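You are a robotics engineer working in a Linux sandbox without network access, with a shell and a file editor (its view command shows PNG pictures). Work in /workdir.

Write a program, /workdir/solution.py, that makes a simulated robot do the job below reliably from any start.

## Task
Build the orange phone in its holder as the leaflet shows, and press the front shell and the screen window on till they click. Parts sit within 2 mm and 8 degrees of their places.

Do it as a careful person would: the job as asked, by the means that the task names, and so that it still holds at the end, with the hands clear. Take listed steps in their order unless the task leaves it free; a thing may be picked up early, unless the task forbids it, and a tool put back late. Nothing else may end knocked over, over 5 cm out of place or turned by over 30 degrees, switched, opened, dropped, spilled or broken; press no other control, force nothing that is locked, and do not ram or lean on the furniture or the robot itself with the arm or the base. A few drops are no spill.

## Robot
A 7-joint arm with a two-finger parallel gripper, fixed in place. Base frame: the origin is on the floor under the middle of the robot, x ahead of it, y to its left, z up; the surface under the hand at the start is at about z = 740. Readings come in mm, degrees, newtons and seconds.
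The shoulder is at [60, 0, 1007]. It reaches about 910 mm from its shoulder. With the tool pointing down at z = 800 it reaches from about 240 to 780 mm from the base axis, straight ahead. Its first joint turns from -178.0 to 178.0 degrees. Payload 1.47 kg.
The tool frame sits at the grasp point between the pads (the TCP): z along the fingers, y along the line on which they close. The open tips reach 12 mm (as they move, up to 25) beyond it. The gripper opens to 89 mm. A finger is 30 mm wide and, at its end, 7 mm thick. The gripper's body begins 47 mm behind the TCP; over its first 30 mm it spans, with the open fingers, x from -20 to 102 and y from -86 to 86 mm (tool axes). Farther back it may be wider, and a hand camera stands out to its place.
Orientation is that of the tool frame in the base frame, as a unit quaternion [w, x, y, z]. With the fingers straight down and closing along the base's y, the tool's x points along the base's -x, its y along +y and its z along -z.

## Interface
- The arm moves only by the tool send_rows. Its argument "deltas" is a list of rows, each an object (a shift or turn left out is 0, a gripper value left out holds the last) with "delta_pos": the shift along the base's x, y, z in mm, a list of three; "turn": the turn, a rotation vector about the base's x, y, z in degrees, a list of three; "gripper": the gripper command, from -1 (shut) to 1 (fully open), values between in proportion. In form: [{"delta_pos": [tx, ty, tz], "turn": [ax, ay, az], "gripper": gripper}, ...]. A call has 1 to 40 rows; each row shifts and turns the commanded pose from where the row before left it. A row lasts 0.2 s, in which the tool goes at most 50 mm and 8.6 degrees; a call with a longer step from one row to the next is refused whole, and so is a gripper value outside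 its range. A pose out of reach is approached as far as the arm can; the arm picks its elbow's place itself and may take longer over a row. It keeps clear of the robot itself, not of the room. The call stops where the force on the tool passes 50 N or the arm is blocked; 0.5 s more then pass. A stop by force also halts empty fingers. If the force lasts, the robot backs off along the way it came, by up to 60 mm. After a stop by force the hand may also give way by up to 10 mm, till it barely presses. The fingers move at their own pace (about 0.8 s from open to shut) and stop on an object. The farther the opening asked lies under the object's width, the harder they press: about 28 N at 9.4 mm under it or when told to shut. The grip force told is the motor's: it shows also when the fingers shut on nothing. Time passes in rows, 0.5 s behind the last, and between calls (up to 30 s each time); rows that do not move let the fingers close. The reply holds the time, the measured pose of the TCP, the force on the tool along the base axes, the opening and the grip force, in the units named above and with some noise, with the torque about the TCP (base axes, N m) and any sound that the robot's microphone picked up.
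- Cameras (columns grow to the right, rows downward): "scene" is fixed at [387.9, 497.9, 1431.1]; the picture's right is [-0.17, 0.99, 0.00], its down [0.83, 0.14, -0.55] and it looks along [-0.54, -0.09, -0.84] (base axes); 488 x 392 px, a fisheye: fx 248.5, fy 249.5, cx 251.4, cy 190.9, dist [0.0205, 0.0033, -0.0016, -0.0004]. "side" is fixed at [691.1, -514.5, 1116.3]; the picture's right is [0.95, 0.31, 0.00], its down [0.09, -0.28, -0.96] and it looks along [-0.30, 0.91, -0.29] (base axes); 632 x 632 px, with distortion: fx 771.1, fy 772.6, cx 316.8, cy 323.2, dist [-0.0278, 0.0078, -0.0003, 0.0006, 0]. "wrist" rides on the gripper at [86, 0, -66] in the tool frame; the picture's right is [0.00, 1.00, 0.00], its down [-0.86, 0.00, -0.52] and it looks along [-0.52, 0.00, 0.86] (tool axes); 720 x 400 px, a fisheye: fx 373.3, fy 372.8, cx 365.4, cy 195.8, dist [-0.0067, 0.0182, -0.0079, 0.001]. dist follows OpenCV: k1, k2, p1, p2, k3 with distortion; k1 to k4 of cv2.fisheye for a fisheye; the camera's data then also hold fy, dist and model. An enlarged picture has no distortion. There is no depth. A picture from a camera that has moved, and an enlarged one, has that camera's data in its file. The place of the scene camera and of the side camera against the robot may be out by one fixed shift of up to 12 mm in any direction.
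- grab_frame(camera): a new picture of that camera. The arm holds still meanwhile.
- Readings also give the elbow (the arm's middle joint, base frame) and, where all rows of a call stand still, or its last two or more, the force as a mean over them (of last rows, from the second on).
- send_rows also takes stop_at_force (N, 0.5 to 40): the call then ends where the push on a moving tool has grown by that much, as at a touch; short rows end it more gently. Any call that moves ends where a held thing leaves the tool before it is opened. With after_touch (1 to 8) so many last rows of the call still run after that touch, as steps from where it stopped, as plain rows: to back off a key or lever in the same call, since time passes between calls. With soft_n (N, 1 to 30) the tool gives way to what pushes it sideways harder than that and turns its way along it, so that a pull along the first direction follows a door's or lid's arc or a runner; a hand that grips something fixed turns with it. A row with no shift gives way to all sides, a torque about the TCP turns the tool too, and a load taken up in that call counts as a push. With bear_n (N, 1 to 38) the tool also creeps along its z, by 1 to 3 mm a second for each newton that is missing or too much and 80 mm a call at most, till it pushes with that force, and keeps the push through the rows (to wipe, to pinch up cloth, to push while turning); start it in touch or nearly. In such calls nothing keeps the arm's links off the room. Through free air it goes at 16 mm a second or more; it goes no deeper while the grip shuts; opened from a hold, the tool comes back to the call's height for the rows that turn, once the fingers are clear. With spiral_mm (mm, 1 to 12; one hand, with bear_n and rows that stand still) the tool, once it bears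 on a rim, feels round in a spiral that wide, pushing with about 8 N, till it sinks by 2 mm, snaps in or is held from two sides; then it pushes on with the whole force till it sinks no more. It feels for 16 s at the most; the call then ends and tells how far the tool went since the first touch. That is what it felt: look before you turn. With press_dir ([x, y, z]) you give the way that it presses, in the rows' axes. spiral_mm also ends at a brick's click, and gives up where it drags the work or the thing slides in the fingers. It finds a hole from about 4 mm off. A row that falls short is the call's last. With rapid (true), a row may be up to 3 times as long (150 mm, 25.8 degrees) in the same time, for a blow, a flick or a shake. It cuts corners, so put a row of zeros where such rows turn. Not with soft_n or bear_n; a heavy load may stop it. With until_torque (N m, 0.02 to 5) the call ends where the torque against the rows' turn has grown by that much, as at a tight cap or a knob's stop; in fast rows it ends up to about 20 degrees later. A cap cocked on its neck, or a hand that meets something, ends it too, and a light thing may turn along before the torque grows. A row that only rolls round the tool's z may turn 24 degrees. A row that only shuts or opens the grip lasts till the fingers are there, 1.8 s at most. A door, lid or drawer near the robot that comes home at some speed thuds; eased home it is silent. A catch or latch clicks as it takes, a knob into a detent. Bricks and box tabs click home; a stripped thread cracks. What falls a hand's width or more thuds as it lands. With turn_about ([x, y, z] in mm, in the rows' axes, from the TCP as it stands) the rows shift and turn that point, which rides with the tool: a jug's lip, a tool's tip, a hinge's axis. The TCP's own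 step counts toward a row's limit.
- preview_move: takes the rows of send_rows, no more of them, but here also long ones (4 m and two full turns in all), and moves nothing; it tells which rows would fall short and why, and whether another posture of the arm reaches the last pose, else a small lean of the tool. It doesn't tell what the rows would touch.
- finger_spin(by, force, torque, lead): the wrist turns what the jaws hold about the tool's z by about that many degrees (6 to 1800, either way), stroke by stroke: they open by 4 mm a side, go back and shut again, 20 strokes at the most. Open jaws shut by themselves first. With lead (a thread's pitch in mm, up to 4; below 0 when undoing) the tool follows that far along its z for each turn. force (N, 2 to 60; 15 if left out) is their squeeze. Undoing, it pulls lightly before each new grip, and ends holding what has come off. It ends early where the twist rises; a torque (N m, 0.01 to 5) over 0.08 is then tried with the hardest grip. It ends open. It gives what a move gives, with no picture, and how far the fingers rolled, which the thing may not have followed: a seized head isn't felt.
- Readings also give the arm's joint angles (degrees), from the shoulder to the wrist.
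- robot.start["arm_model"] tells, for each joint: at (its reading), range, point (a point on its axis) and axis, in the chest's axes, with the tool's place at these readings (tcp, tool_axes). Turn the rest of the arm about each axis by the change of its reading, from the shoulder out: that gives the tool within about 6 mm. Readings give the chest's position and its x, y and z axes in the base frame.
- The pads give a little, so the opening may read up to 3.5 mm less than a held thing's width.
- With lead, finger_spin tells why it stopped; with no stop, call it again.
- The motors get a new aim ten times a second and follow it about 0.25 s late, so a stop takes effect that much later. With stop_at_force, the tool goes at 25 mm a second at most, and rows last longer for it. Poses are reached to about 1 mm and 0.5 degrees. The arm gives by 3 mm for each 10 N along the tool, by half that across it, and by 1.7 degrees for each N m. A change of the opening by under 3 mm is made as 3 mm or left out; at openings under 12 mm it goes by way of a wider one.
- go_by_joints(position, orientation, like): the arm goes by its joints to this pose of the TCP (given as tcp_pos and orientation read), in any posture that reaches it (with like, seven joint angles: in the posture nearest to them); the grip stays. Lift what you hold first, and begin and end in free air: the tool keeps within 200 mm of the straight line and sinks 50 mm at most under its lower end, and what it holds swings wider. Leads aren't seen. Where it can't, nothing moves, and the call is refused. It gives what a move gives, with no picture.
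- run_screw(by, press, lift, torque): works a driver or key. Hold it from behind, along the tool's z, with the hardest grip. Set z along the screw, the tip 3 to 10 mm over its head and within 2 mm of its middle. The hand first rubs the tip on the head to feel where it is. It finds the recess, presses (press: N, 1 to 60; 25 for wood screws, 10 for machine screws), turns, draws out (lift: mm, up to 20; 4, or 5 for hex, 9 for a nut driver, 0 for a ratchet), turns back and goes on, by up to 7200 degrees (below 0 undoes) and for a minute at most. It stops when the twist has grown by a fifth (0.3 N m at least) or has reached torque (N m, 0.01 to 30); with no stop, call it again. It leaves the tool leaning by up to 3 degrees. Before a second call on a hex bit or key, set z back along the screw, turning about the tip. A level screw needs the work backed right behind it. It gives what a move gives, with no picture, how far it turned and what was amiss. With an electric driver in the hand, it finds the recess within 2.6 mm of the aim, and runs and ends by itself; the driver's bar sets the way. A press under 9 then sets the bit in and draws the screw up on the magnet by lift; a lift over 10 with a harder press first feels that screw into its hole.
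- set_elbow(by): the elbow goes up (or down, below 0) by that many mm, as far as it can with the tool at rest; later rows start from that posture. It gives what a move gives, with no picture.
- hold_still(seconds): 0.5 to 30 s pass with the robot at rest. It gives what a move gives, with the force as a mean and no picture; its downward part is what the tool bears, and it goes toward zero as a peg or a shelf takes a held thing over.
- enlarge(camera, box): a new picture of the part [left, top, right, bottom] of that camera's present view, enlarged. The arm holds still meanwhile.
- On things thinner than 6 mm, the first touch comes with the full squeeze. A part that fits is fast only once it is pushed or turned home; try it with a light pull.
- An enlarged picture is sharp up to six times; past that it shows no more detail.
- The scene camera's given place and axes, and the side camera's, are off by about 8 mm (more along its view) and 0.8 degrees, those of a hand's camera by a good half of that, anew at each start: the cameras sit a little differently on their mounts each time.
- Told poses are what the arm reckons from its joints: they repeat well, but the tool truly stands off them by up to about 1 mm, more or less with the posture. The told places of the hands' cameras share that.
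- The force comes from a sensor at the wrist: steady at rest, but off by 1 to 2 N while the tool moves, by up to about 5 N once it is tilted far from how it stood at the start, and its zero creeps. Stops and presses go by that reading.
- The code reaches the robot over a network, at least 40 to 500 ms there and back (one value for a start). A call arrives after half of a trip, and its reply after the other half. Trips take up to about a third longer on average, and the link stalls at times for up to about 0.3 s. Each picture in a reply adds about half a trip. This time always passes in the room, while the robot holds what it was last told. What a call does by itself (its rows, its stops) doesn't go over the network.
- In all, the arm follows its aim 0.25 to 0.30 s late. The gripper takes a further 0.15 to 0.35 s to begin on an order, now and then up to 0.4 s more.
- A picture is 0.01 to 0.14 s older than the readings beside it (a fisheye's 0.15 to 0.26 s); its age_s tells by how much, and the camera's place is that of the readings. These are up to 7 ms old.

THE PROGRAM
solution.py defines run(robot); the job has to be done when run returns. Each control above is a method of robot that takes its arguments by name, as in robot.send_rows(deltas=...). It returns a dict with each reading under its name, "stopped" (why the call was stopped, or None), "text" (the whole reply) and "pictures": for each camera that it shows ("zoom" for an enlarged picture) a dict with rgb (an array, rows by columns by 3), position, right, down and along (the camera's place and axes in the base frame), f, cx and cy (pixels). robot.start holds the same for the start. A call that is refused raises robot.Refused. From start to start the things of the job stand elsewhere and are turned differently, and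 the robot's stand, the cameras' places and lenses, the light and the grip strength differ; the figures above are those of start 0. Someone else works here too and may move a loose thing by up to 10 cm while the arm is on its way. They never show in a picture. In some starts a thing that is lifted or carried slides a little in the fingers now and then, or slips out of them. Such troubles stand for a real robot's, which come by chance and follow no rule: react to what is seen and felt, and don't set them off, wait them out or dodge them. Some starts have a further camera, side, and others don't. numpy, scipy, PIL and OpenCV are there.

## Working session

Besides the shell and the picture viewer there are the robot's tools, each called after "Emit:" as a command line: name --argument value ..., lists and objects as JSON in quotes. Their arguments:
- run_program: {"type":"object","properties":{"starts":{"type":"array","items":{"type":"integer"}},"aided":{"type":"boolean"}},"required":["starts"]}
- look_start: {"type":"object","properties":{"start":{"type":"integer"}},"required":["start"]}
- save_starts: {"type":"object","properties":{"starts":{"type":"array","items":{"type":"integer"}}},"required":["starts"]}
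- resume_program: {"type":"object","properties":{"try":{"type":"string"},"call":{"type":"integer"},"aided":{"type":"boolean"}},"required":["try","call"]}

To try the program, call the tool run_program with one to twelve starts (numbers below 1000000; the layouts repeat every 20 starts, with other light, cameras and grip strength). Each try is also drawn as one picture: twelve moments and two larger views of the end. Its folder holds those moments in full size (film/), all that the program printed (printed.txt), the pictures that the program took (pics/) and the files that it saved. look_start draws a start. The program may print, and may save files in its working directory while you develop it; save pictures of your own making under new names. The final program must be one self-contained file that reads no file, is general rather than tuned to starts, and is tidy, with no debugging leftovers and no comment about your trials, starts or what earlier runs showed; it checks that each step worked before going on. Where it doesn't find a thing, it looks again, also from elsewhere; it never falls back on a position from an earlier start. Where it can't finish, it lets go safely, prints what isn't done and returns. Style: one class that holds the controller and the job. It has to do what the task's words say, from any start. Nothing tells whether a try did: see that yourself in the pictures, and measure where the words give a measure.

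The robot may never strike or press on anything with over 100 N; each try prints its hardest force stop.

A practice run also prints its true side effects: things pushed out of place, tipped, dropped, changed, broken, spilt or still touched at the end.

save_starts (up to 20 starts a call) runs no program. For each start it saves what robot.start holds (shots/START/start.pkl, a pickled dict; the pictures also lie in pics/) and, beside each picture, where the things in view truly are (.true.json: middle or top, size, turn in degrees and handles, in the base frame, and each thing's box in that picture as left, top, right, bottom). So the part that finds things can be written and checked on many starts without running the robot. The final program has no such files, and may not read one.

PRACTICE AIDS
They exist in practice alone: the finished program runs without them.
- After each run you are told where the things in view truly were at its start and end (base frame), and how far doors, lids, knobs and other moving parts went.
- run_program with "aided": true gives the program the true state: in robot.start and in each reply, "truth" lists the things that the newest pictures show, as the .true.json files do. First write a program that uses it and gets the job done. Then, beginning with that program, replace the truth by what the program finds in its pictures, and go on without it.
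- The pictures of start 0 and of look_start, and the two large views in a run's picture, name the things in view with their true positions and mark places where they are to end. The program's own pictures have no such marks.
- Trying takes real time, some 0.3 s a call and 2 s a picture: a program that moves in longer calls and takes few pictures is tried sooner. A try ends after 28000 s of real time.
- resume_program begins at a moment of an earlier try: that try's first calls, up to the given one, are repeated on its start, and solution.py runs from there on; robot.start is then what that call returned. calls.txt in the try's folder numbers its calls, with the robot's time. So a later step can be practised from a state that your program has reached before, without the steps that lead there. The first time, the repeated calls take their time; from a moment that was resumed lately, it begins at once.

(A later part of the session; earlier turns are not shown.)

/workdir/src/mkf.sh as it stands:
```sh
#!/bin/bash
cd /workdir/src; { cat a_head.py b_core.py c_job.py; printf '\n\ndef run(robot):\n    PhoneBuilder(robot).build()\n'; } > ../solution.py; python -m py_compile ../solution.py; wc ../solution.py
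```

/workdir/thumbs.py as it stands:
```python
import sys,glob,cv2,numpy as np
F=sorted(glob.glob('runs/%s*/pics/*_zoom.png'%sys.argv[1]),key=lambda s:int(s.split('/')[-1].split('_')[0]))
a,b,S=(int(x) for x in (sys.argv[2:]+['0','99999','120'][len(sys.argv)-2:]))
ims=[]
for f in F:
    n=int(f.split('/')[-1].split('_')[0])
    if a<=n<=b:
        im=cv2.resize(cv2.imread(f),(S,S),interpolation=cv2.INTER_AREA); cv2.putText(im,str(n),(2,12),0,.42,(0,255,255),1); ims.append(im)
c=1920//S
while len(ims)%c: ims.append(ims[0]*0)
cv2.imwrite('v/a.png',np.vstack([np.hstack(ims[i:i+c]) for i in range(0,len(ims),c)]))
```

View /workdir/v/a.png

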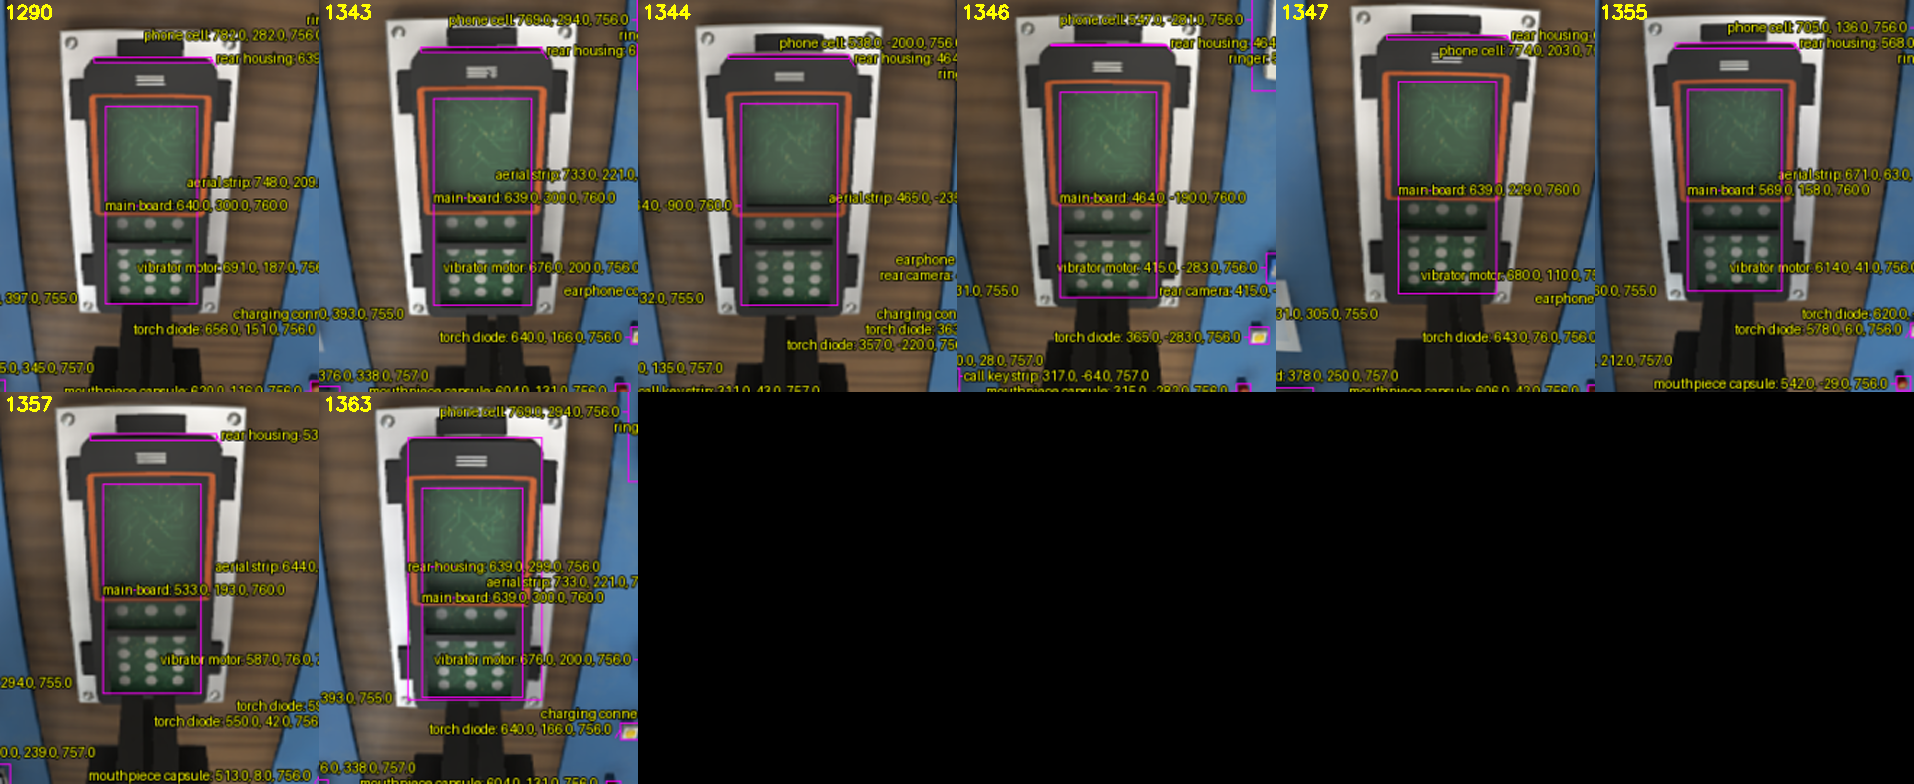

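```bash
cd /workdir/src; ./mkf.sh; for f in a_head b_core c_job; do cp $f.py $f.059; done; cp ../solution.py final_059.py; python -m pyflakes ../solution.py 2>&1 | head; awk 'length>130' ../solution.py | wc -l; grep -n "open(\|pickle\|imwrite\|truth" ../solution.py
```

```text
 1693 12048 92181 ../solution.py
python3.13: No module named pyflakes
0
```

Emit:
run_program --starts '[1380,1381,1382,1383,1384,1385,1386,1387,1388,1390,1393,1394]'

```text
start 1380: the program ran to its end; ended at 1349 s after 627 calls; force stops 0; side effects: none; picture: runs/059_start1380/film.png
truly, at the start (base frame, mm): rear housing middle [343.0, 436.0, 752.0], turned -47.0 degrees; phone cell middle [580.0, 249.0, 756.0], turned -44.0 degrees; ringer middle [626.0, 210.0, 756.0], turned -44.0 degrees; vibrator motor middle [491.0, 152.0, 756.0], turned -44.0 degrees; rear camera middle [534.0, 110.0, 756.0], turned -44.0 degrees; torch diode middle [456.0, 117.0, 756.0], turned -44.0 degrees; torch diode middle [499.0, 75.0, 756.0], turned -44.0 degrees; earphone connector middle [574.0, 66.0, 756.0], turned -44.0 degrees; aerial strip middle [547.0, 176.0, 756.0], turned -44.0 degrees; charging connector middle [540.0, 31.0, 756.0], turned -44.0 degrees; mouthpiece capsule middle [421.0, 81.0, 756.0], turned -44.0 degrees; main board middle [648.0, 138.0, 754.0], turned -44.0 degrees; phone screen middle [251.0, 350.0, 755.0], turned -47.0 degrees; earpiece middle [464.0, 39.0, 755.0], turned -44.0 degrees; call key strip middle [261.0, 232.0, 757.0], turned -47.0 degrees; number pad middle [195.0, 297.0, 757.0], turned -47.0 degrees
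truly, at the end (base frame, mm): rear housing middle [462.0, 265.0, 756.0], turned -45.0 degrees; phone cell middle [453.0, 255.0, 755.0], turned -45.0 degrees; ringer middle [473.0, 293.0, 755.0], turned -46.0 degrees; vibrator motor middle [493.0, 272.0, 755.0], turned -45.0 degrees; rear camera middle [497.0, 296.0, 755.0], turned -45.0 degrees; torch diode middle [496.0, 315.0, 755.0], turned -45.0 degrees; torch diode middle [512.0, 299.0, 755.0], turned -45.0 degrees; earphone connector middle [482.0, 312.0, 755.0], turned -45.0 degrees; aerial strip middle [428.0, 230.0, 755.0], turned -45.0 degrees; charging connector middle [415.0, 226.0, 755.0], turned -45.0 degrees; mouthpiece capsule middle [428.0, 214.0, 755.0], turned -44.0 degrees; main board middle [462.0, 265.0, 760.0], turned -45.0 degrees; phone screen middle [479.0, 281.0, 762.0], turned -45.0 degrees; earpiece middle [504.0, 305.0, 762.0], turned -45.0 degrees; call key strip middle [452.0, 254.0, 763.0], turned -45.0 degrees; number pad middle [431.0, 234.0, 763.0], turned -45.0 degrees

start 1381: the program ran to its end; ended at 1376 s after 679 calls; force stops 0; side effects: none; picture: runs/059_start1381/film.png
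truly, at the start (base frame, mm): rear housing middle [343.0, 446.0, 752.0], turned -44.0 degrees; phone cell middle [601.0, 242.0, 756.0], turned -47.0 degrees; ringer middle [645.0, 201.0, 756.0], turned -47.0 degrees; vibrator motor middle [508.0, 148.0, 756.0], turned -47.0 degrees; rear camera middle [549.0, 104.0, 756.0], turned -47.0 degrees; torch diode middle [471.0, 114.0, 756.0], turned -47.0 degrees; torch diode middle [513.0, 70.0, 756.0], turned -47.0 degrees; earphone connector middle [587.0, 58.0, 756.0], turned -47.0 degrees; aerial strip middle [565.0, 169.0, 756.0], turned -47.0 degrees; charging connector middle [552.0, 25.0, 756.0], turned -47.0 degrees; mouthpiece capsule middle [435.0, 79.0, 756.0], turned -47.0 degrees; main board middle [664.0, 128.0, 754.0], turned -47.0 degrees; phone screen middle [256.0, 355.0, 755.0], turned -44.0 degrees; earpiece middle [476.0, 36.0, 755.0], turned -47.0 degrees; call key strip middle [271.0, 238.0, 757.0], turned -44.0 degrees; number pad middle [203.0, 300.0, 757.0], turned -44.0 degrees
truly, at the end (base frame, mm): rear housing middle [462.0, 265.0, 756.0], turned -45.0 degrees; phone cell middle [452.0, 255.0, 755.0], turned -45.0 degrees; ringer middle [474.0, 293.0, 755.0], turned -47.0 degrees; vibrator motor middle [493.0, 272.0, 755.0], turned -45.0 degrees; rear camera middle [497.0, 297.0, 755.0], turned -45.0 degrees; torch diode middle [513.0, 300.0, 755.0], turned -45.0 degrees; torch diode middle [497.0, 315.0, 755.0], turned -45.0 degrees; earphone connector middle [482.0, 312.0, 755.0], turned -45.0 degrees; aerial strip middle [427.0, 230.0, 755.0], turned -45.0 degrees; charging connector middle [415.0, 227.0, 755.0], turned -45.0 degrees; mouthpiece capsule middle [428.0, 214.0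, 755.0], turned -47.0 degrees; main board middle [462.0, 265.0, 760.0], turned -45.0 degrees; phone screen middle [479.0, 281.0, 762.0], turned -45.0 degrees; earpiece middle [503.0, 306.0, 762.0], turned -45.0 degrees; call key strip middle [452.0, 254.0, 763.0], turned -45.0 degrees; number pad middle [432.0, 234.0, 763.0], turned -45.0 degrees

start 1382: the program ran to its end; ended at 1984 s after 824 calls; force stops 0; side effects: none; picture: runs/059_start1382/film.png
truly, at the start (base frame, mm): rear housing middle [361.0, 400.0, 752.0], turned -30.0 degrees; phone cell middle [623.0, 213.0, 756.0], turned -42.0 degrees; ringer middle [670.0, 176.0, 756.0], turned -42.0 degrees; vibrator motor middle [537.0, 113.0, 756.0], turned -42.0 degrees; rear camera middle [581.0, 73.0, 756.0], turned -42.0 degrees; torch diode middle [503.0, 76.0, 756.0], turned -42.0 degrees; torch diode middle [547.0, 36.0, 756.0], turned -42.0 degrees; earphone connector middle [622.0, 29.0, 756.0], turned -42.0 degrees; aerial strip middle [592.0, 138.0, 756.0], turned -42.0 degrees; charging connector middle [590.0, -6.0, 756.0], turned -42.0 degrees; mouthpiece capsule middle [469.0, 39.0, 756.0], turned -42.0 degrees; main board middle [694.0, 105.0, 754.0], turned -42.0 degrees; phone screen middle [296.0, 307.0, 755.0], turned -41.0 degrees; earpiece middle [513.0, -1.0, 755.0], turned -42.0 degrees; call key strip middle [317.0, 190.0, 757.0], turned -41.0 degrees; number pad middle [245.0, 248.0, 757.0], turned -41.0 degrees
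truly, at the end (base frame, mm): rear housing middle [497.0, 229.0, 756.0], turned -45.0 degrees; phone cell middle [487.0, 220.0, 755.0], turned -45.0 degrees; ringer middle [509.0, 257.0, 755.0], turned -46.0 degrees; vibrator motor middle [528.0, 237.0, 755.0], turned -45.0 degrees; rear camera middle [532.0, 260.0, 755.0], turned -45.0 degrees; torch diode middle [532.0, 279.0, 755.0], turned -45.0 degrees; torch diode middle [547.0, 263.0, 755.0], turned -45.0 degrees; earphone connector middle [517.0, 276.0, 755.0], turned -45.0 degrees; aerial strip middle [463.0, 195.0, 755.0], turned -46.0 degrees; charging connector middle [450.0, 192.0, 755.0], turned 135.0 degrees; mouthpiece capsule middle [463.0, 179.0, 755.0], turned -45.0 degrees; main board middle [497.0, 229.0, 760.0], turned -45.0 degrees; phone screen middle [514.0, 245.0, 762.0], turned -45.0 degrees; earpiece middle [539.0, 270.0, 762.0], turned -45.0 degrees; call key strip middle [487.0, 218.0, 763.0], turned -45.0 degrees; number pad middle [466.0, 198.0, 763.0], turned -45.0 degrees
The charging connector did not reach its seat; looking for it.

start 1383: the program ran to its end; ended at 1345 s after 672 calls; force stops 0; side effects: none; picture: runs/059_start1383/film.png
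truly, at the start (base frame, mm): rear housing middle [519.0, 483.0, 752.0], turned -45.0 degrees; phone cell middle [769.0, 294.0, 756.0], turned -47.0 degrees; ringer middle [813.0, 253.0, 756.0], turned -47.0 degrees; vibrator motor middle [676.0, 200.0, 756.0], turned -47.0 degrees; rear camera middle [717.0, 157.0, 756.0], turned -47.0 degrees; torch diode middle [640.0, 166.0, 756.0], turned -47.0 degrees; torch diode middle [681.0, 122.0, 756.0], turned -47.0 degrees; earphone connector middle [756.0, 110.0, 756.0], turned -47.0 degrees; aerial strip middle [733.0, 221.0, 756.0], turned -47.0 degrees; charging connector middle [721.0, 77.0, 756.0], turned -47.0 degrees; mouthpiece capsule middle [604.0, 131.0, 756.0], turned -47.0 degrees; main board middle [833.0, 180.0, 754.0], turned -47.0 degrees; phone screen middle [430.0, 393.0, 755.0], turned -45.0 degrees; earpiece middle [645.0, 88.0, 755.0], turned -47.0 degrees; call key strip middle [444.0, 276.0, 757.0], turned -45.0 degrees; number pad middle [376.0, 338.0, 757.0], turned -45.0 degrees
truly, at the end (base frame, mm): rear housing middle [639.0, 299.0, 756.0], turned -45.0 degrees; phone cell middle [629.0, 289.0, 755.0], turned -45.0 degrees; ringer middle [651.0, 328.0, 755.0], turned -46.0 degrees; vibrator motor middle [670.0, 307.0, 755.0], turned -45.0 degrees; rear camera middle [674.0, 331.0, 755.0], turned -45.0 degrees; torch diode middle [690.0, 334.0, 755.0], turned -45.0 degrees; torch diode middle [674.0, 349.0, 755.0], turned -45.0 degrees; earphone connector middle [659.0, 347.0, 755.0], turned -45.0 degrees; aerial strip middle [604.0, 265.0, 755.0], turned -45.0 degrees; charging connector middle [592.0, 262.0, 755.0], turned -44.0 degrees; mouthpiece capsule middle [605.0,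 249.0, 755.0], turned -46.0 degrees; main board middle [639.0, 300.0, 760.0], turned -45.0 degrees; phone screen middle [656.0, 317.0, 762.0], turned -45.0 degrees; earpiece middle [681.0, 341.0, 762.0], turned -44.0 degrees; call key strip middle [629.0, 289.0, 763.0], turned -45.0 degrees; number pad middle [608.0, 269.0, 763.0], turned -45.0 degrees

start 1384: the program ran to its end; ended at 1502 s after 673 calls; force stops 0; side effects: none; picture: runs/059_start1384/film.png
truly, at the start (base frame, mm): rear housing middle [514.0, 128.0, 752.0], turned -92.0 degrees; phone cell middle [538.0, -200.0, 756.0], turned -85.0 degrees; ringer middle [548.0, -259.0, 756.0], turned -85.0 degrees; vibrator motor middle [407.0, -216.0, 756.0], turned -85.0 degrees; rear camera middle [413.0, -275.0, 756.0], turned -85.0 degrees; torch diode middle [357.0, -220.0, 756.0], turned -85.0 degrees; torch diode middle [363.0, -280.0, 756.0], turned -85.0 degrees; earphone connector middle [414.0, -335.0, 756.0], turned -85.0 degrees; aerial strip middle [465.0, -235.0, 756.0], turned -85.0 degrees; charging connector middle [366.0, -340.0, 756.0], turned -85.0 degrees; mouthpiece capsule middle [308.0, -224.0, 756.0], turned -85.0 degrees; main board middle [518.0, -328.0, 754.0], turned -85.0 degrees; phone screen middle [388.0, 132.0, 755.0], turned -92.0 degrees; earpiece middle [313.0, -284.0, 755.0], turned -85.0 degrees; call key strip middle [311.0, 43.0, 757.0], turned -92.0 degrees; number pad middle [311.0, 135.0, 757.0], turned -92.0 degrees
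truly, at the end (base frame, mm): rear housing middle [464.0, -90.0, 756.0], turned -90.0 degrees; phone cell middle [449.0, -90.0, 755.0], turned -90.0 degrees; ringer middle [492.0, -77.0, 755.0], turned -91.0 degrees; vibrator motor middle [491.0, -105.0, 755.0], turned -90.0 degrees; rear camera middle [511.0, -92.0, 755.0], turned -90.0 degrees; torch diode middle [524.0, -101.0, 755.0], turned -90.0 degrees; torch diode middle [524.0, -79.0, 755.0], turned -90.0 degrees; earphone connector middle [511.0, -70.0, 755.0], turned -90.0 degrees; aerial strip middle [415.0, -89.0, 755.0], turned -90.0 degrees; charging connector middle [404.0, -83.0, 755.0], turned -90.0 degrees; mouthpiece capsule middle [403.0, -100.0, 755.0], turned -90.0 degrees; main board middle [464.0, -90.0, 760.0], turned -90.0 degrees; phone screen middle [487.0, -90.0, 762.0], turned -90.0 degrees; earpiece middle [522.0, -90.0, 762.0], turned -91.0 degrees; call key strip middle [449.0, -90.0, 763.0], turned -90.0 degrees; number pad middle [420.0, -90.0, 763.0], turned -90.0 degrees

start 1385: the program ran to its end; ended at 1443 s after 636 calls; force stops 0; side effects: none; picture: runs/059_start1385/film.png
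truly, at the start (base frame, mm): rear housing middle [516.0, 71.0, 752.0], turned -92.0 degrees; phone cell middle [535.0, -254.0, 756.0], turned -91.0 degrees; ringer middle [538.0, -314.0, 756.0], turned -91.0 degrees; vibrator motor middle [403.0, -257.0, 756.0], turned -91.0 degrees; rear camera middle [402.0, -317.0, 756.0], turned -91.0 degrees; torch diode middle [353.0, -256.0, 756.0], turned -91.0 degrees; torch diode middle [352.0, -316.0, 756.0], turned -91.0 degrees; earphone connector middle [398.0, -377.0, 756.0], turned -91.0 degrees; aerial strip middle [459.0, -281.0, 756.0], turned -91.0 degrees; charging connector middle [350.0, -376.0, 756.0], turned -91.0 degrees; mouthpiece capsule middle [303.0, -256.0, 756.0], turned -91.0 degrees; main board middle [502.0, -380.0, 754.0], turned -91.0 degrees; phone screen middle [390.0, 76.0, 755.0], turned -92.0 degrees; earpiece middle [302.0, -316.0, 755.0], turned -91.0 degrees; call key strip middle [312.0, -13.0, 757.0], turned -92.0 degrees; number pad middle [313.0, 80.0, 757.0], turned -92.0 degrees
truly, at the end (base frame, mm): rear housing middle [464.0, -140.0, 756.0], turned -90.0 degrees; phone cell middle [450.0, -140.0, 755.0], turned -90.0 degrees; ringer middle [492.0, -128.0, 755.0], turned -91.0 degrees; vibrator motor middle [491.0, -156.0, 755.0], turned -90.0 degrees; rear camera middle [511.0, -142.0, 755.0], turned -90.0 degrees; torch diode middle [524.0, -129.0, 755.0], turned -90.0 degrees; torch diode middle [524.0, -151.0, 755.0], turned -90.0 degrees; earphone connector middle [511.0, -122.0, 755.0], turned -90.0 degrees; aerial strip middle [415.0, -140.0, 755.0], turned -90.0 degrees; charging connector middle [404.0, -133.0, 755.0], turned -91.0 degrees; mouthpiece capsule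 middle [404.0, -151.0, 755.0], turned -92.0 degrees; main board middle [464.0, -141.0, 760.0], turned -90.0 degrees; phone screen middle [488.0, -135.0, 762.0], turned -90.0 degrees; earpiece middle [521.0, -132.0, 763.0], turned -82.0 degrees; call key strip middle [449.0, -141.0, 763.0], turned -91.0 degrees; number pad middle [419.0, -139.0, 764.0], turned -86.0 degrees
The call keys did not reach its seat; looking for it.
Not fitted: call keys, shell, window

start 1386: the program ran to its end; ended at 1357 s after 667 calls; force stops 0; side effects: none; picture: runs/059_start1386/film.png
truly, at the start (base frame, mm): rear housing middle [513.0, 36.0, 752.0], turned -88.0 degrees; phone cell middle [547.0, -281.0, 756.0], turned -91.0 degrees; ringer middle [551.0, -341.0, 756.0], turned -91.0 degrees; vibrator motor middle [415.0, -283.0, 756.0], turned -91.0 degrees; rear camera middle [415.0, -343.0, 756.0], turned -91.0 degrees; torch diode middle [365.0, -283.0, 756.0], turned -91.0 degrees; torch diode middle [365.0, -343.0, 756.0], turned -91.0 degrees; earphone connector middle [410.0, -403.0, 756.0], turned -91.0 degrees; aerial strip middle [471.0, -308.0, 756.0], turned -91.0 degrees; charging connector middle [362.0, -403.0, 756.0], turned -91.0 degrees; mouthpiece capsule middle [315.0, -282.0, 756.0], turned -91.0 degrees; main board middle [514.0, -406.0, 754.0], turned -91.0 degrees; phone screen middle [387.0, 31.0, 755.0], turned -88.0 degrees; earpiece middle [315.0, -342.0, 755.0], turned -91.0 degrees; call key strip middle [317.0, -64.0, 757.0], turned -88.0 degrees; number pad middle [310.0, 28.0, 757.0], turned -88.0 degrees
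truly, at the end (base frame, mm): rear housing middle [464.0, -190.0, 756.0], turned -90.0 degrees; phone cell middle [450.0, -190.0, 755.0], turned -90.0 degrees; ringer middle [492.0, -178.0, 755.0], turned -91.0 degrees; vibrator motor middle [491.0, -206.0, 755.0], turned -90.0 degrees; rear camera middle [511.0, -192.0, 755.0], turned -90.0 degrees; torch diode middle [524.0, -179.0, 755.0], turned -89.0 degrees; torch diode middle [524.0, -201.0, 755.0], turned -90.0 degrees; earphone connector middle [512.0, -171.0, 755.0], turned -90.0 degrees; aerial strip middle [415.0, -190.0, 755.0], turned -90.0 degrees; charging connector middle [404.0, -183.0, 755.0], turned -90.0 degrees; mouthpiece capsule middle [404.0, -201.0, 755.0], turned -89.0 degrees; main board middle [464.0, -190.0, 760.0], turned -90.0 degrees; phone screen middle [488.0, -191.0, 762.0], turned -90.0 degrees; earpiece middle [522.0, -190.0, 762.0], turned -90.0 degrees; call key strip middle [450.0, -190.0, 763.0], turned -90.0 degrees; number pad middle [420.0, -190.0, 763.0], turned -90.0 degrees

start 1387: the program ran to its end; ended at 1834 s after 745 calls; force stops 0; side effects: none; picture: runs/059_start1387/film.png
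truly, at the start (base frame, mm): rear housing middle [519.0, 396.0, 752.0], turned -44.0 degrees; phone cell middle [773.0, 204.0, 756.0], turned -47.0 degrees; ringer middle [817.0, 162.0, 756.0], turned -47.0 degrees; vibrator motor middle [679.0, 111.0, 756.0], turned -47.0 degrees; rear camera middle [719.0, 67.0, 756.0], turned -47.0 degrees; torch diode middle [642.0, 77.0, 756.0], turned -47.0 degrees; torch diode middle [682.0, 33.0, 756.0], turned -47.0 degrees; earphone connector middle [757.0, 20.0, 756.0], turned -47.0 degrees; aerial strip middle [736.0, 131.0, 756.0], turned -47.0 degrees; charging connector middle [722.0, -12.0, 756.0], turned -47.0 degrees; mouthpiece capsule middle [605.0, 43.0, 756.0], turned -47.0 degrees; main board middle [835.0, 89.0, 754.0], turned -47.0 degrees; phone screen middle [431.0, 305.0, 755.0], turned -44.0 degrees; earpiece middle [646.0, -1.0, 755.0], turned -47.0 degrees; call key strip middle [446.0, 188.0, 757.0], turned -44.0 degrees; number pad middle [378.0, 250.0, 757.0], turned -44.0 degrees
truly, at the end (base frame, mm): rear housing middle [639.0, 229.0, 756.0], turned -45.0 degrees; phone cell middle [629.0, 219.0, 755.0], turned -45.0 degrees; ringer middle [650.0, 257.0, 755.0], turned -47.0 degrees; vibrator motor middle [669.0, 237.0, 755.0], turned -45.0 degrees; rear camera middle [674.0, 261.0, 755.0], turned -45.0 degrees; torch diode middle [674.0, 279.0, 755.0], turned -45.0 degrees; torch diode middle [689.0, 264.0, 755.0], turned -135.0 degrees; earphone connector middle [659.0, 276.0, 755.0], turned -45.0 degrees; aerial strip middle [604.0, 194.0, 755.0], turned -45.0 degrees; charging connector middle [591.0, 191.0, 755.0], turned -45.0 degrees; mouthpiece capsule middle [604.0, 179.0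, 755.0], turned -47.0 degrees; main board middle [639.0, 229.0, 760.0], turned -45.0 degrees; phone screen middle [655.0, 246.0, 762.0], turned -45.0 degrees; earpiece middle [680.0, 271.0, 762.0], turned -45.0 degrees; call key strip middle [628.0, 219.0, 763.0], turned -45.0 degrees; number pad middle [608.0, 199.0, 763.0], turned -45.0 degrees
The right diode did not reach its seat; looking for it.

start 1388: the program ran to its end; ended at 1368 s after 658 calls; force stops 0; side effects: none; picture: runs/059_start1388/film.png
truly, at the start (base frame, mm): rear housing middle [506.0, 114.0, 752.0], turned -89.0 degrees; phone cell middle [556.0, -191.0, 756.0], turned -90.0 degrees; ringer middle [560.0, -251.0, 756.0], turned -90.0 degrees; vibrator motor middle [424.0, -195.0, 756.0], turned -90.0 degrees; rear camera middle [424.0, -255.0, 756.0], turned -90.0 degrees; torch diode middle [374.0, -195.0, 756.0], turned -90.0 degrees; torch diode middle [374.0, -255.0, 756.0], turned -90.0 degrees; earphone connector middle [420.0, -315.0, 756.0], turned -90.0 degrees; aerial strip middle [480.0, -219.0, 756.0], turned -90.0 degrees; charging connector middle [372.0, -315.0, 756.0], turned -90.0 degrees; mouthpiece capsule middle [324.0, -195.0, 756.0], turned -90.0 degrees; main board middle [524.0, -317.0, 754.0], turned -90.0 degrees; phone screen middle [380.0, 112.0, 755.0], turned -89.0 degrees; earpiece middle [324.0, -255.0, 755.0], turned -90.0 degrees; call key strip middle [308.0, 19.0, 757.0], turned -89.0 degrees; number pad middle [303.0, 111.0, 757.0], turned -89.0 degrees
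truly, at the end (base frame, mm): rear housing middle [464.0, -90.0, 756.0], turned -90.0 degrees; phone cell middle [450.0, -90.0, 755.0], turned -90.0 degrees; ringer middle [493.0, -78.0, 755.0], turned -91.0 degrees; vibrator motor middle [492.0, -106.0, 755.0], turned -89.0 degrees; rear camera middle [511.0, -92.0, 755.0], turned -90.0 degrees; torch diode middle [524.0, -101.0, 755.0], turned -92.0 degrees; torch diode middle [524.0, -79.0, 755.0], turned -90.0 degrees; earphone connector middle [512.0, -71.0, 755.0], turned -90.0 degrees; aerial strip middle [415.0, -90.0, 755.0], turned -90.0 degrees; charging connector middle [404.0, -83.0, 755.0], turned -90.0 degrees; mouthpiece capsule middle [404.0, -101.0, 755.0], turned -90.0 degrees; main board middle [464.0, -90.0, 760.0], turned -90.0 degrees; phone screen middle [488.0, -90.0, 762.0], turned -90.0 degrees; earpiece middle [523.0, -91.0, 762.0], turned -90.0 degrees; call key strip middle [450.0, -90.0, 763.0], turned -90.0 degrees; number pad middle [420.0, -90.0, 763.0], turned -90.0 degrees

start 1390: the program ran to its end; ended at 1315 s after 645 calls; force stops 0; side effects: none; picture: runs/059_start1390/film.png
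truly, at the start (base frame, mm): rear housing middle [524.0, 483.0, 752.0], turned -47.0 degrees; phone cell middle [782.0, 282.0, 756.0], turned -45.0 degrees; ringer middle [827.0, 243.0, 756.0], turned -45.0 degrees; vibrator motor middle [691.0, 187.0, 756.0], turned -45.0 degrees; rear camera middle [734.0, 144.0, 756.0], turned -45.0 degrees; torch diode middle [656.0, 151.0, 756.0], turned -45.0 degrees; torch diode middle [698.0, 109.0, 756.0], turned -45.0 degrees; earphone connector middle [773.0, 99.0, 756.0], turned -45.0 degrees; aerial strip middle [748.0, 209.0, 756.0], turned -45.0 degrees; charging connector middle [739.0, 65.0, 756.0], turned -45.0 degrees; mouthpiece capsule middle [620.0, 116.0, 756.0], turned -45.0 degrees; main board middle [848.0, 171.0, 754.0], turned -45.0 degrees; phone screen middle [431.0, 397.0, 755.0], turned -47.0 degrees; earpiece middle [663.0, 74.0, 755.0], turned -45.0 degrees; call key strip middle [439.0, 279.0, 757.0], turned -47.0 degrees; number pad middle [375.0, 345.0, 757.0], turned -47.0 degrees
truly, at the end (base frame, mm): rear housing middle [639.0, 300.0, 756.0], turned -45.0 degrees; phone cell middle [628.0, 290.0, 755.0], turned -45.0 degrees; ringer middle [650.0, 328.0, 755.0], turned -46.0 degrees; vibrator motor middle [669.0, 308.0, 755.0], turned -45.0 degrees; rear camera middle [673.0, 332.0, 755.0], turned -45.0 degrees; torch diode middle [674.0, 350.0, 755.0], turned -45.0 degrees; torch diode middle [689.0, 334.0, 755.0], turned -45.0 degrees; earphone connector middle [659.0, 347.0, 755.0], turned -45.0 degrees; aerial strip middle [604.0, 265.0, 755.0], turned -45.0 degrees; charging connector middle [591.0, 262.0, 755.0], turned -45.0 degrees; mouthpiece capsule middle [604.0, 250.0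, 755.0], turned -43.0 degrees; main board middle [639.0, 300.0, 760.0], turned -45.0 degrees; phone screen middle [656.0, 317.0, 762.0], turned -45.0 degrees; earpiece middle [680.0, 341.0, 762.0], turned -45.0 degrees; call key strip middle [628.0, 290.0, 763.0], turned -45.0 degrees; number pad middle [608.0, 269.0, 763.0], turned -45.0 degrees

start 1393: the program ran to its end; ended at 1337 s after 659 calls; force stops 0; side effects: none; picture: runs/059_start1393/film.png
truly, at the start (base frame, mm): rear housing middle [444.0, 416.0, 752.0], turned -43.0 degrees; phone cell middle [700.0, 212.0, 756.0], turned -45.0 degrees; ringer middle [745.0, 172.0, 756.0], turned -45.0 degrees; vibrator motor middle [609.0, 116.0, 756.0], turned -45.0 degrees; rear camera middle [652.0, 73.0, 756.0], turned -45.0 degrees; torch diode middle [574.0, 80.0, 756.0], turned -45.0 degrees; torch diode middle [616.0, 38.0, 756.0], turned -45.0 degrees; earphone connector middle [691.0, 28.0, 756.0], turned -45.0 degrees; aerial strip middle [666.0, 138.0, 756.0], turned -45.0 degrees; charging connector middle [657.0, -6.0, 756.0], turned -45.0 degrees; mouthpiece capsule middle [539.0, 45.0, 756.0], turned -45.0 degrees; main board middle [766.0, 100.0, 754.0], turned -45.0 degrees; phone screen middle [359.0, 324.0, 755.0], turned -43.0 degrees; earpiece middle [581.0, 3.0, 755.0], turned -45.0 degrees; call key strip middle [376.0, 207.0, 757.0], turned -43.0 degrees; number pad middle [306.0, 267.0, 757.0], turned -43.0 degrees
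truly, at the end (base frame, mm): rear housing middle [569.0, 229.0, 756.0], turned -45.0 degrees; phone cell middle [559.0, 219.0, 755.0], turned -46.0 degrees; ringer middle [580.0, 258.0, 755.0], turned -45.0 degrees; vibrator motor middle [599.0, 237.0, 755.0], turned -45.0 degrees; rear camera middle [604.0, 261.0, 755.0], turned -45.0 degrees; torch diode middle [620.0, 264.0, 755.0], turned -45.0 degrees; torch diode middle [604.0, 280.0, 755.0], turned -45.0 degrees; earphone connector middle [589.0, 276.0, 755.0], turned -45.0 degrees; aerial strip middle [534.0, 195.0, 755.0], turned -45.0 degrees; charging connector middle [522.0, 192.0, 755.0], turned -45.0 degrees; mouthpiece capsule middle [534.0, 179.0, 755.0], turned -45.0 degrees; main board middle [569.0, 229.0, 760.0], turned -45.0 degrees; phone screen middle [585.0, 246.0, 762.0], turned -45.0 degrees; earpiece middle [610.0, 270.0, 762.0], turned -46.0 degrees; call key strip middle [558.0, 219.0, 763.0], turned -45.0 degrees; number pad middle [537.0, 199.0, 763.0], turned -45.0 degrees

start 1394: the program ran to its end; ended at 1299 s after 663 calls; force stops 0; side effects: none; picture: runs/059_start1394/film.png
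truly, at the start (base frame, mm): rear housing middle [435.0, 418.0, 752.0], turned -44.0 degrees; phone cell middle [700.0, 215.0, 756.0], turned -50.0 degrees; ringer middle [742.0, 172.0, 756.0], turned -50.0 degrees; vibrator motor middle [601.0, 128.0, 756.0], turned -50.0 degrees; rear camera middle [640.0, 82.0, 756.0], turned -50.0 degrees; torch diode middle [563.0, 96.0, 756.0], turned -50.0 degrees; torch diode middle [601.0, 50.0, 756.0], turned -50.0 degrees; earphone connector middle [675.0, 33.0, 756.0], turned -50.0 degrees; aerial strip middle [660.0, 145.0, 756.0], turned -50.0 degrees; charging connector middle [638.0, 2.0, 756.0], turned -50.0 degrees; mouthpiece capsule middle [524.0, 64.0, 756.0], turned -50.0 degrees; main board middle [756.0, 98.0, 754.0], turned -50.0 degrees; phone screen middle [347.0, 328.0, 755.0], turned -44.0 degrees; earpiece middle [563.0, 18.0, 755.0], turned -50.0 degrees; call key strip middle [362.0, 210.0, 757.0], turned -44.0 degrees; number pad middle [294.0, 272.0, 757.0], turned -44.0 degrees
truly, at the end (base frame, mm): rear housing middle [568.0, 230.0, 756.0], turned -45.0 degrees; phone cell middle [559.0, 220.0, 755.0], turned -45.0 degrees; ringer middle [579.0, 258.0, 755.0], turned -45.0 degrees; vibrator motor middle [599.0, 238.0, 755.0], turned -45.0 degrees; rear camera middle [603.0, 261.0, 755.0], turned -45.0 degrees; torch diode middle [619.0, 265.0, 755.0], turned -45.0 degrees; torch diode middle [603.0, 280.0, 755.0], turned -45.0 degrees; earphone connector middle [589.0, 276.0, 755.0], turned -45.0 degrees; aerial strip middle [534.0, 195.0, 755.0], turned -45.0 degrees; charging connector middle [521.0, 192.0, 755.0], turned -45.0 degrees; mouthpiece capsule middle [534.0, 179.0,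 755.0], turned -45.0 degrees; main board middle [568.0, 229.0, 760.0], turned -45.0 degrees; phone screen middle [586.0, 246.0, 762.0], turned -45.0 degrees; earpiece middle [610.0, 270.0, 762.0], turned -45.0 degrees; call key strip middle [558.0, 219.0, 763.0], turned -45.0 degrees; number pad middle [537.0, 198.0, 763.0], turned -45.0 degrees
```

```bash
cd /workdir; python thumbs.py 059_start1385 520 640 300; tail -82 runs/059_start1385/calls.txt | cut -c1-110 | grep -v "^$" | awk '{printf "%s | ", $0} END{print ""}' | cut -c1-3500
```

```text
555 1146.9 s send_rows | 556 1148.2 s send_rows | 557 1149.6 s send_rows | 558 1158.2 s send_rows | 559 1158.2 s enlarge | 560 1159.6 s send_rows | 561 1164.1 s go_by_joints | 562 1167.6 s send_rows | 563 1167.7 s enlarge | 564 1181.7 s send_rows | 565 1181.8 s enlarge | 566 1189.8 s send_rows | 567 1191.2 s go_by_joints | 568 1194.3 s send_rows | 569 1194.4 s enlarge | 570 1198.1 s send_rows | 571 1198.2 s enlarge | 572 1212.7 s send_rows | 573 1212.9 s enlarge | 574 1214.1 s send_rows | 575 1215.8 s go_by_joints | 576 1223.0 s send_rows | 577 1223.1 s enlarge | 578 1229.9 s send_rows | 579 1231.4 s go_by_joints | 580 1238.7 s send_rows | 581 1238.8 s enlarge | 582 1245.5 s send_rows | 583 1247.8 s go_by_joints | 584 1254.5 s send_rows | 585 1254.6 s enlarge | 586 1263.2 s send_rows | 587 1265.0 s go_by_joints | 588 1273.1 s send_rows | 589 1273.5 s enlarge | 590 1276.5 s send_rows | 591 1277.9 s go_by_joints | 592 1281.1 s send_rows | 593 1281.2 s enlarge | 594 1285.5 s send_rows | 595 1285.6 s enlarge | 596 1296.5 s send_rows | 597 1296.6 s enlarge | 598 1300.3 s send_rows | 599 1300.4 s enlarge | 600 1308.1 s send_rows | 601 1309.5 s go_by_joints | 602 1312.3 s send_rows | 603 1312.5 s enlarge | 604 1321.5 s send_rows |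 605 1321.6 s enlarge | 606 1334.3 s send_rows | 607 1334.4 s enlarge | 608 1342.6 s send_rows | 609 1344.0 s go_by_joints | 610 1347.1 s send_rows | 611 1347.2 s enlarge | 612 1350.9 s send_rows | 613 1351.0 s enlarge | 614 1364.2 s send_rows | 615 1364.3 s enlarge | 616 1365.5 s send_rows | 617 1367.1 s go_by_joints | 618 1370.3 s send_rows | 619 1370.4 s enlarge | 620 1382.6 s send_rows | 621 1382.7 s enlarge | 622 1389.4 s send_rows | 623 1391.0 s go_by_joints | 624 1394.0 s send_rows | 625 1394.1 s enlarge | 626 1409.2 s send_rows | 627 1409.3 s enlarge | 628 1410.8 s send_rows | 629 1414.9 s go_by_joints | 630 1418.6 s send_rows | 631 1418.7 s enlarge | 632 1428.8 s send_rows | 633 1428.9 s enlarge | 634 1433.2 s send_rows | 635 1433.3 s enlarge | 636 1442.8 s send_rows | 
```

View /workdir/v/a.png

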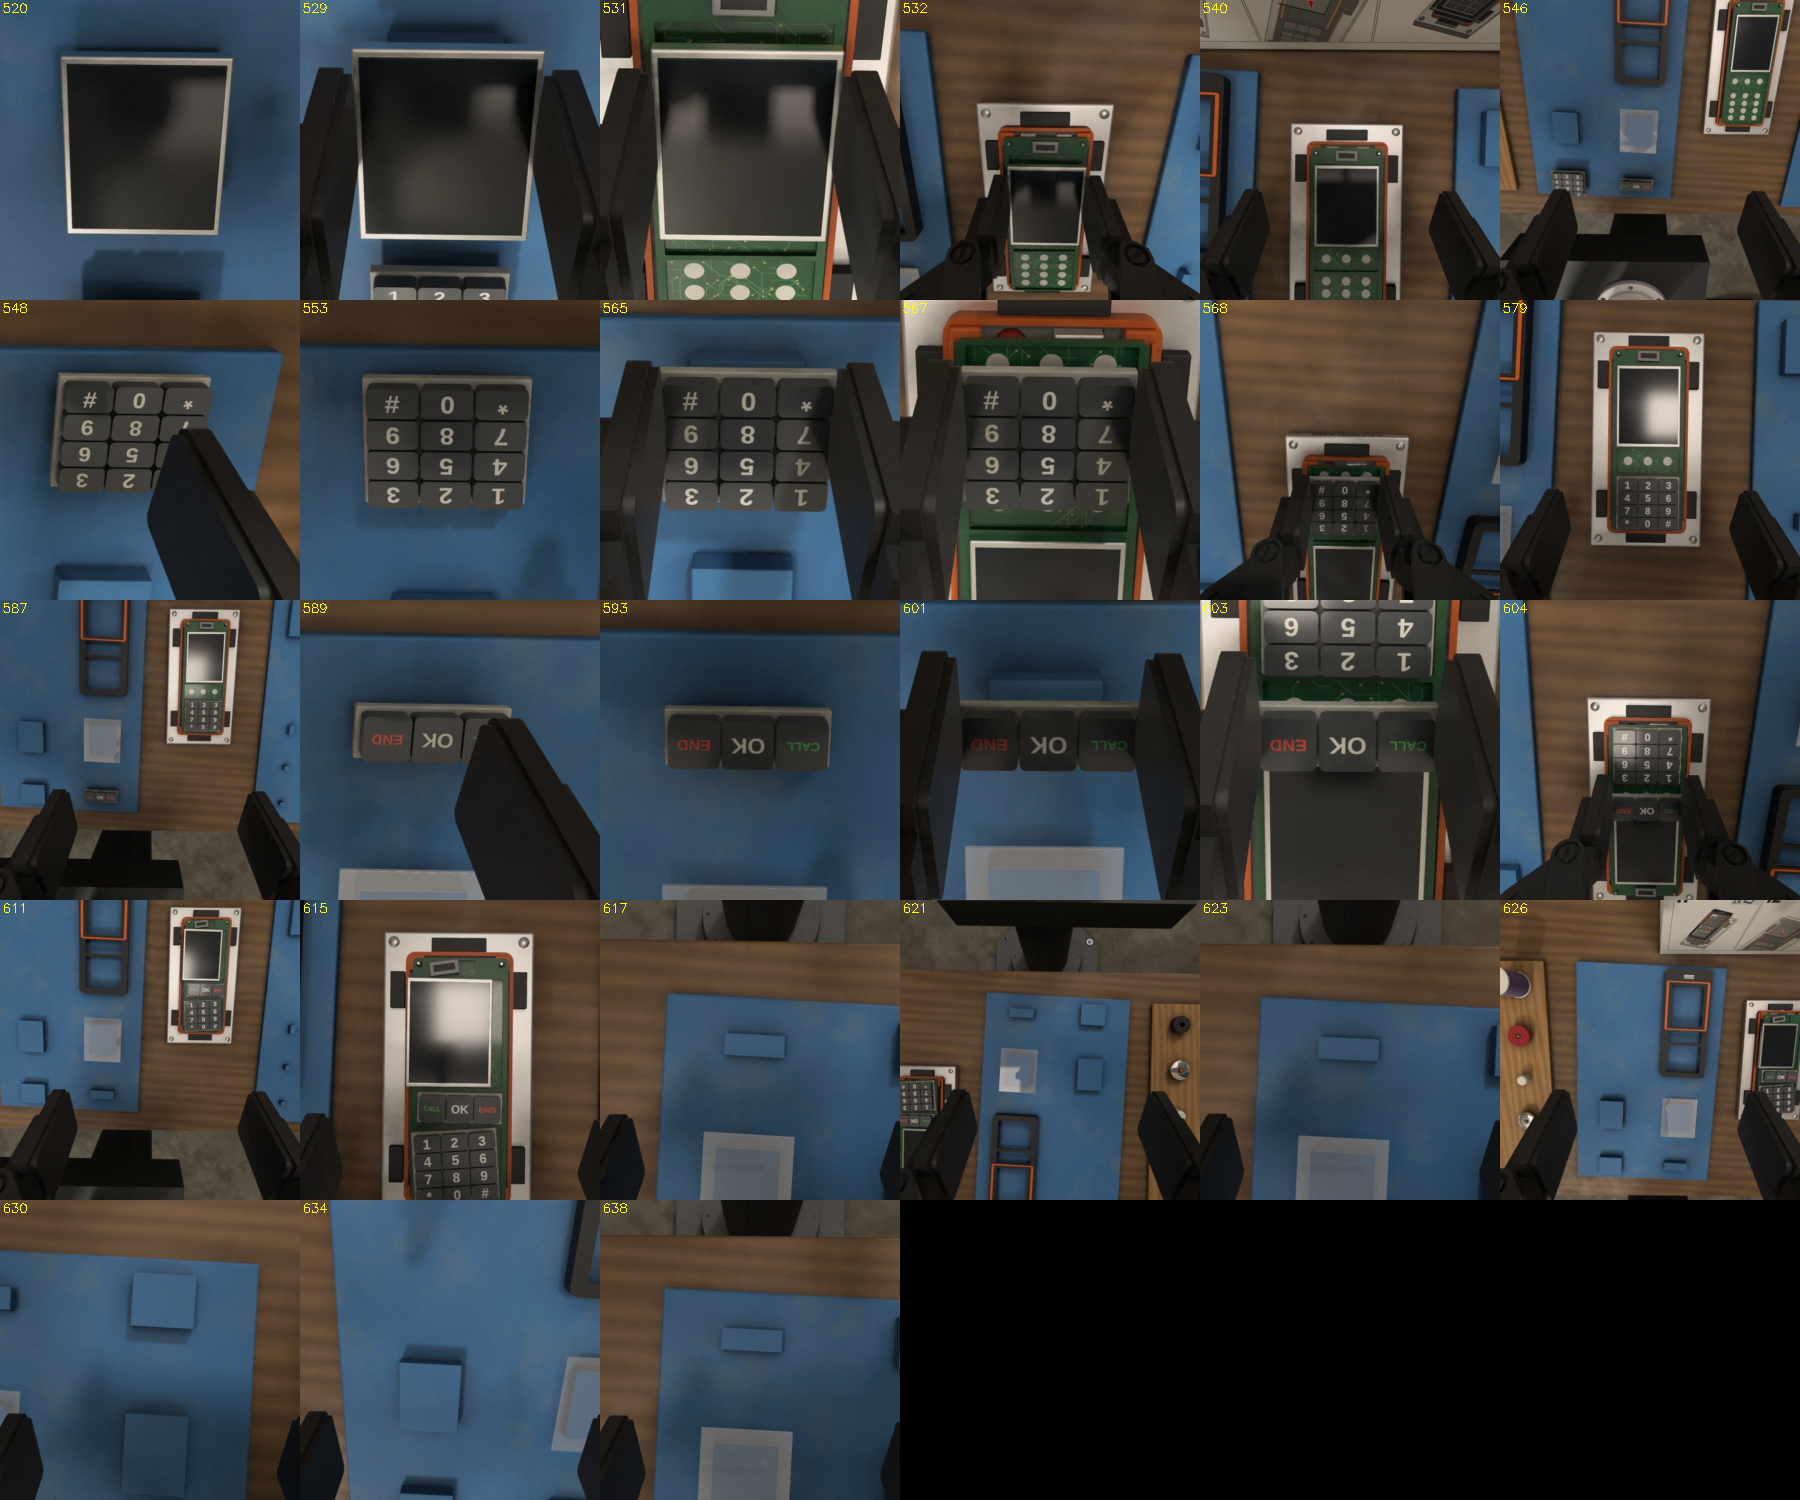

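```bash
cd /workdir; sed -n 540,560p runs/059_start1385/calls.txt | tr '\n' '|'; head -3 runs/059_start1385/calls.txt; cat > solution.py <<'EOF'
def run(robot):
    s=robot.start
    print(s['text'][:900])
    r=robot.grab_frame(camera='wrist')
    T=r['truth']; T=T['things'] if isinstance(T,dict) else T
    for t in T:
        if t['name'] in('call key strip','phone screen','main board','number pad','earpiece'): print(t['name'],t['centre'],t['yaw'],t.get('tilt'))
EOF
```

```text
540 1116.2 s go_by_joints|541 1119.3 s send_rows|542 1119.4 s enlarge|543 1121.0 s send_rows|544 1122.0 s send_rows|545 1129.8 s send_rows|546 1132.4 s send_rows|547 1134.3 s send_rows|548 1135.5 s send_rows|549 1138.0 s send_rows|550 1138.1 s enlarge|551 1143.2 s send_rows|552 1143.3 s enlarge|553 1143.5 s enlarge|554 1144.8 s send_rows|555 1146.9 s send_rows|556 1148.2 s send_rows|557 1149.6 s send_rows|558 1158.2 s send_rows|559 1158.2 s enlarge|560 1159.6 s send_rows|1 1.0 s send_rows
2 5.7 s send_rows
3 9.0 s go_by_joints
```

Emit:
resume_program --try "059_start1385" --call 555 --aided true

```text
start 1385: the program ran to its end; ended at 1147 s after 1 calls; force stops 0; side effects: none; picture: runs/060_start1385/film.png
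truly, at the start (base frame, mm): rear housing middle [516.0, 71.0, 752.0], turned -92.0 degrees; phone cell middle [535.0, -254.0, 756.0], turned -91.0 degrees; ringer middle [538.0, -314.0, 756.0], turned -91.0 degrees; vibrator motor middle [403.0, -257.0, 756.0], turned -91.0 degrees; rear camera middle [402.0, -317.0, 756.0], turned -91.0 degrees; torch diode middle [353.0, -256.0, 756.0], turned -91.0 degrees; torch diode middle [352.0, -316.0, 756.0], turned -91.0 degrees; earphone connector middle [398.0, -377.0, 756.0], turned -91.0 degrees; aerial strip middle [459.0, -281.0, 756.0], turned -91.0 degrees; charging connector middle [350.0, -376.0, 756.0], turned -91.0 degrees; mouthpiece capsule middle [303.0, -256.0, 756.0], turned -91.0 degrees; main board middle [502.0, -380.0, 754.0], turned -91.0 degrees; phone screen middle [390.0, 76.0, 755.0], turned -92.0 degrees; earpiece middle [302.0, -316.0, 755.0], turned -91.0 degrees; call key strip middle [312.0, -13.0, 757.0], turned -92.0 degrees; number pad middle [313.0, 80.0, 757.0], turned -92.0 degrees
truly, at the end (base frame, mm): rear housing middle [464.0, -140.0, 756.0], turned -90.0 degrees; phone cell middle [450.0, -140.0, 755.0], turned -90.0 degrees; ringer middle [492.0, -128.0, 755.0], turned -91.0 degrees; vibrator motor middle [491.0, -156.0, 755.0], turned -90.0 degrees; rear camera middle [511.0, -142.0, 755.0], turned -90.0 degrees; torch diode middle [524.0, -129.0, 755.0], turned -90.0 degrees; torch diode middle [524.0, -151.0, 755.0], turned -90.0 degrees; earphone connector middle [511.0, -122.0, 755.0], turned -90.0 degrees; aerial strip middle [415.0, -140.0, 755.0], turned -90.0 degrees; charging connector middle [404.0, -133.0, 755.0], turned -91.0 degrees; mouthpiece capsule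 middle [404.0, -151.0, 755.0], turned -92.0 degrees; main board middle [464.0, -141.0, 760.0], turned -90.0 degrees; phone screen middle [488.0, -135.0, 762.0], turned -90.0 degrees; earpiece middle [521.0, -132.0, 763.0], turned -82.0 degrees; call key strip middle [450.0, -141.0, 764.0], turned -91.0 degrees; number pad middle [419.0, -139.0, 764.0], turned -86.0 degrees
clock: 1146.9
tcp_pos: [446.4, -137.6, 795.9]
orientation: [-0.175, -0.009, 0.984, 0.005]
contact_force: [-0.6, 1.2, 0.4]
torque: [0.03, 0.01, 0.0]
opening: 32.0
grip_force: 0.9
joint angles: [48.2, 49.1, -72.7, 119.4, 40.3, 71.7, 130.8]
elbow: [252.1, 139.1, 1187.0]
joints allow a turn about the tool's z of: [50.0, -340.0]
chest position: [0.2, 0.0, 1007.0]
chest axes: [[1.0, 0.0, 0.0], [0.0, 1.0, 0.0], [0.0, 0.0, 1.0]]
stopped in row 5: the held thing left the tool; the commanded pose is now the measured one
main board [464.0, -141.0, 760.0] -90.0 0
phone screen [488.0, -135.0, 762.0] -90.0 2
earpiece [521.0, -132.0, 763.0] -82.0 0
call key strip [450.0, -141.0, 764.0] -91.0 4
number pad [419.0, -139.0, 764.0] -86.0 2
```

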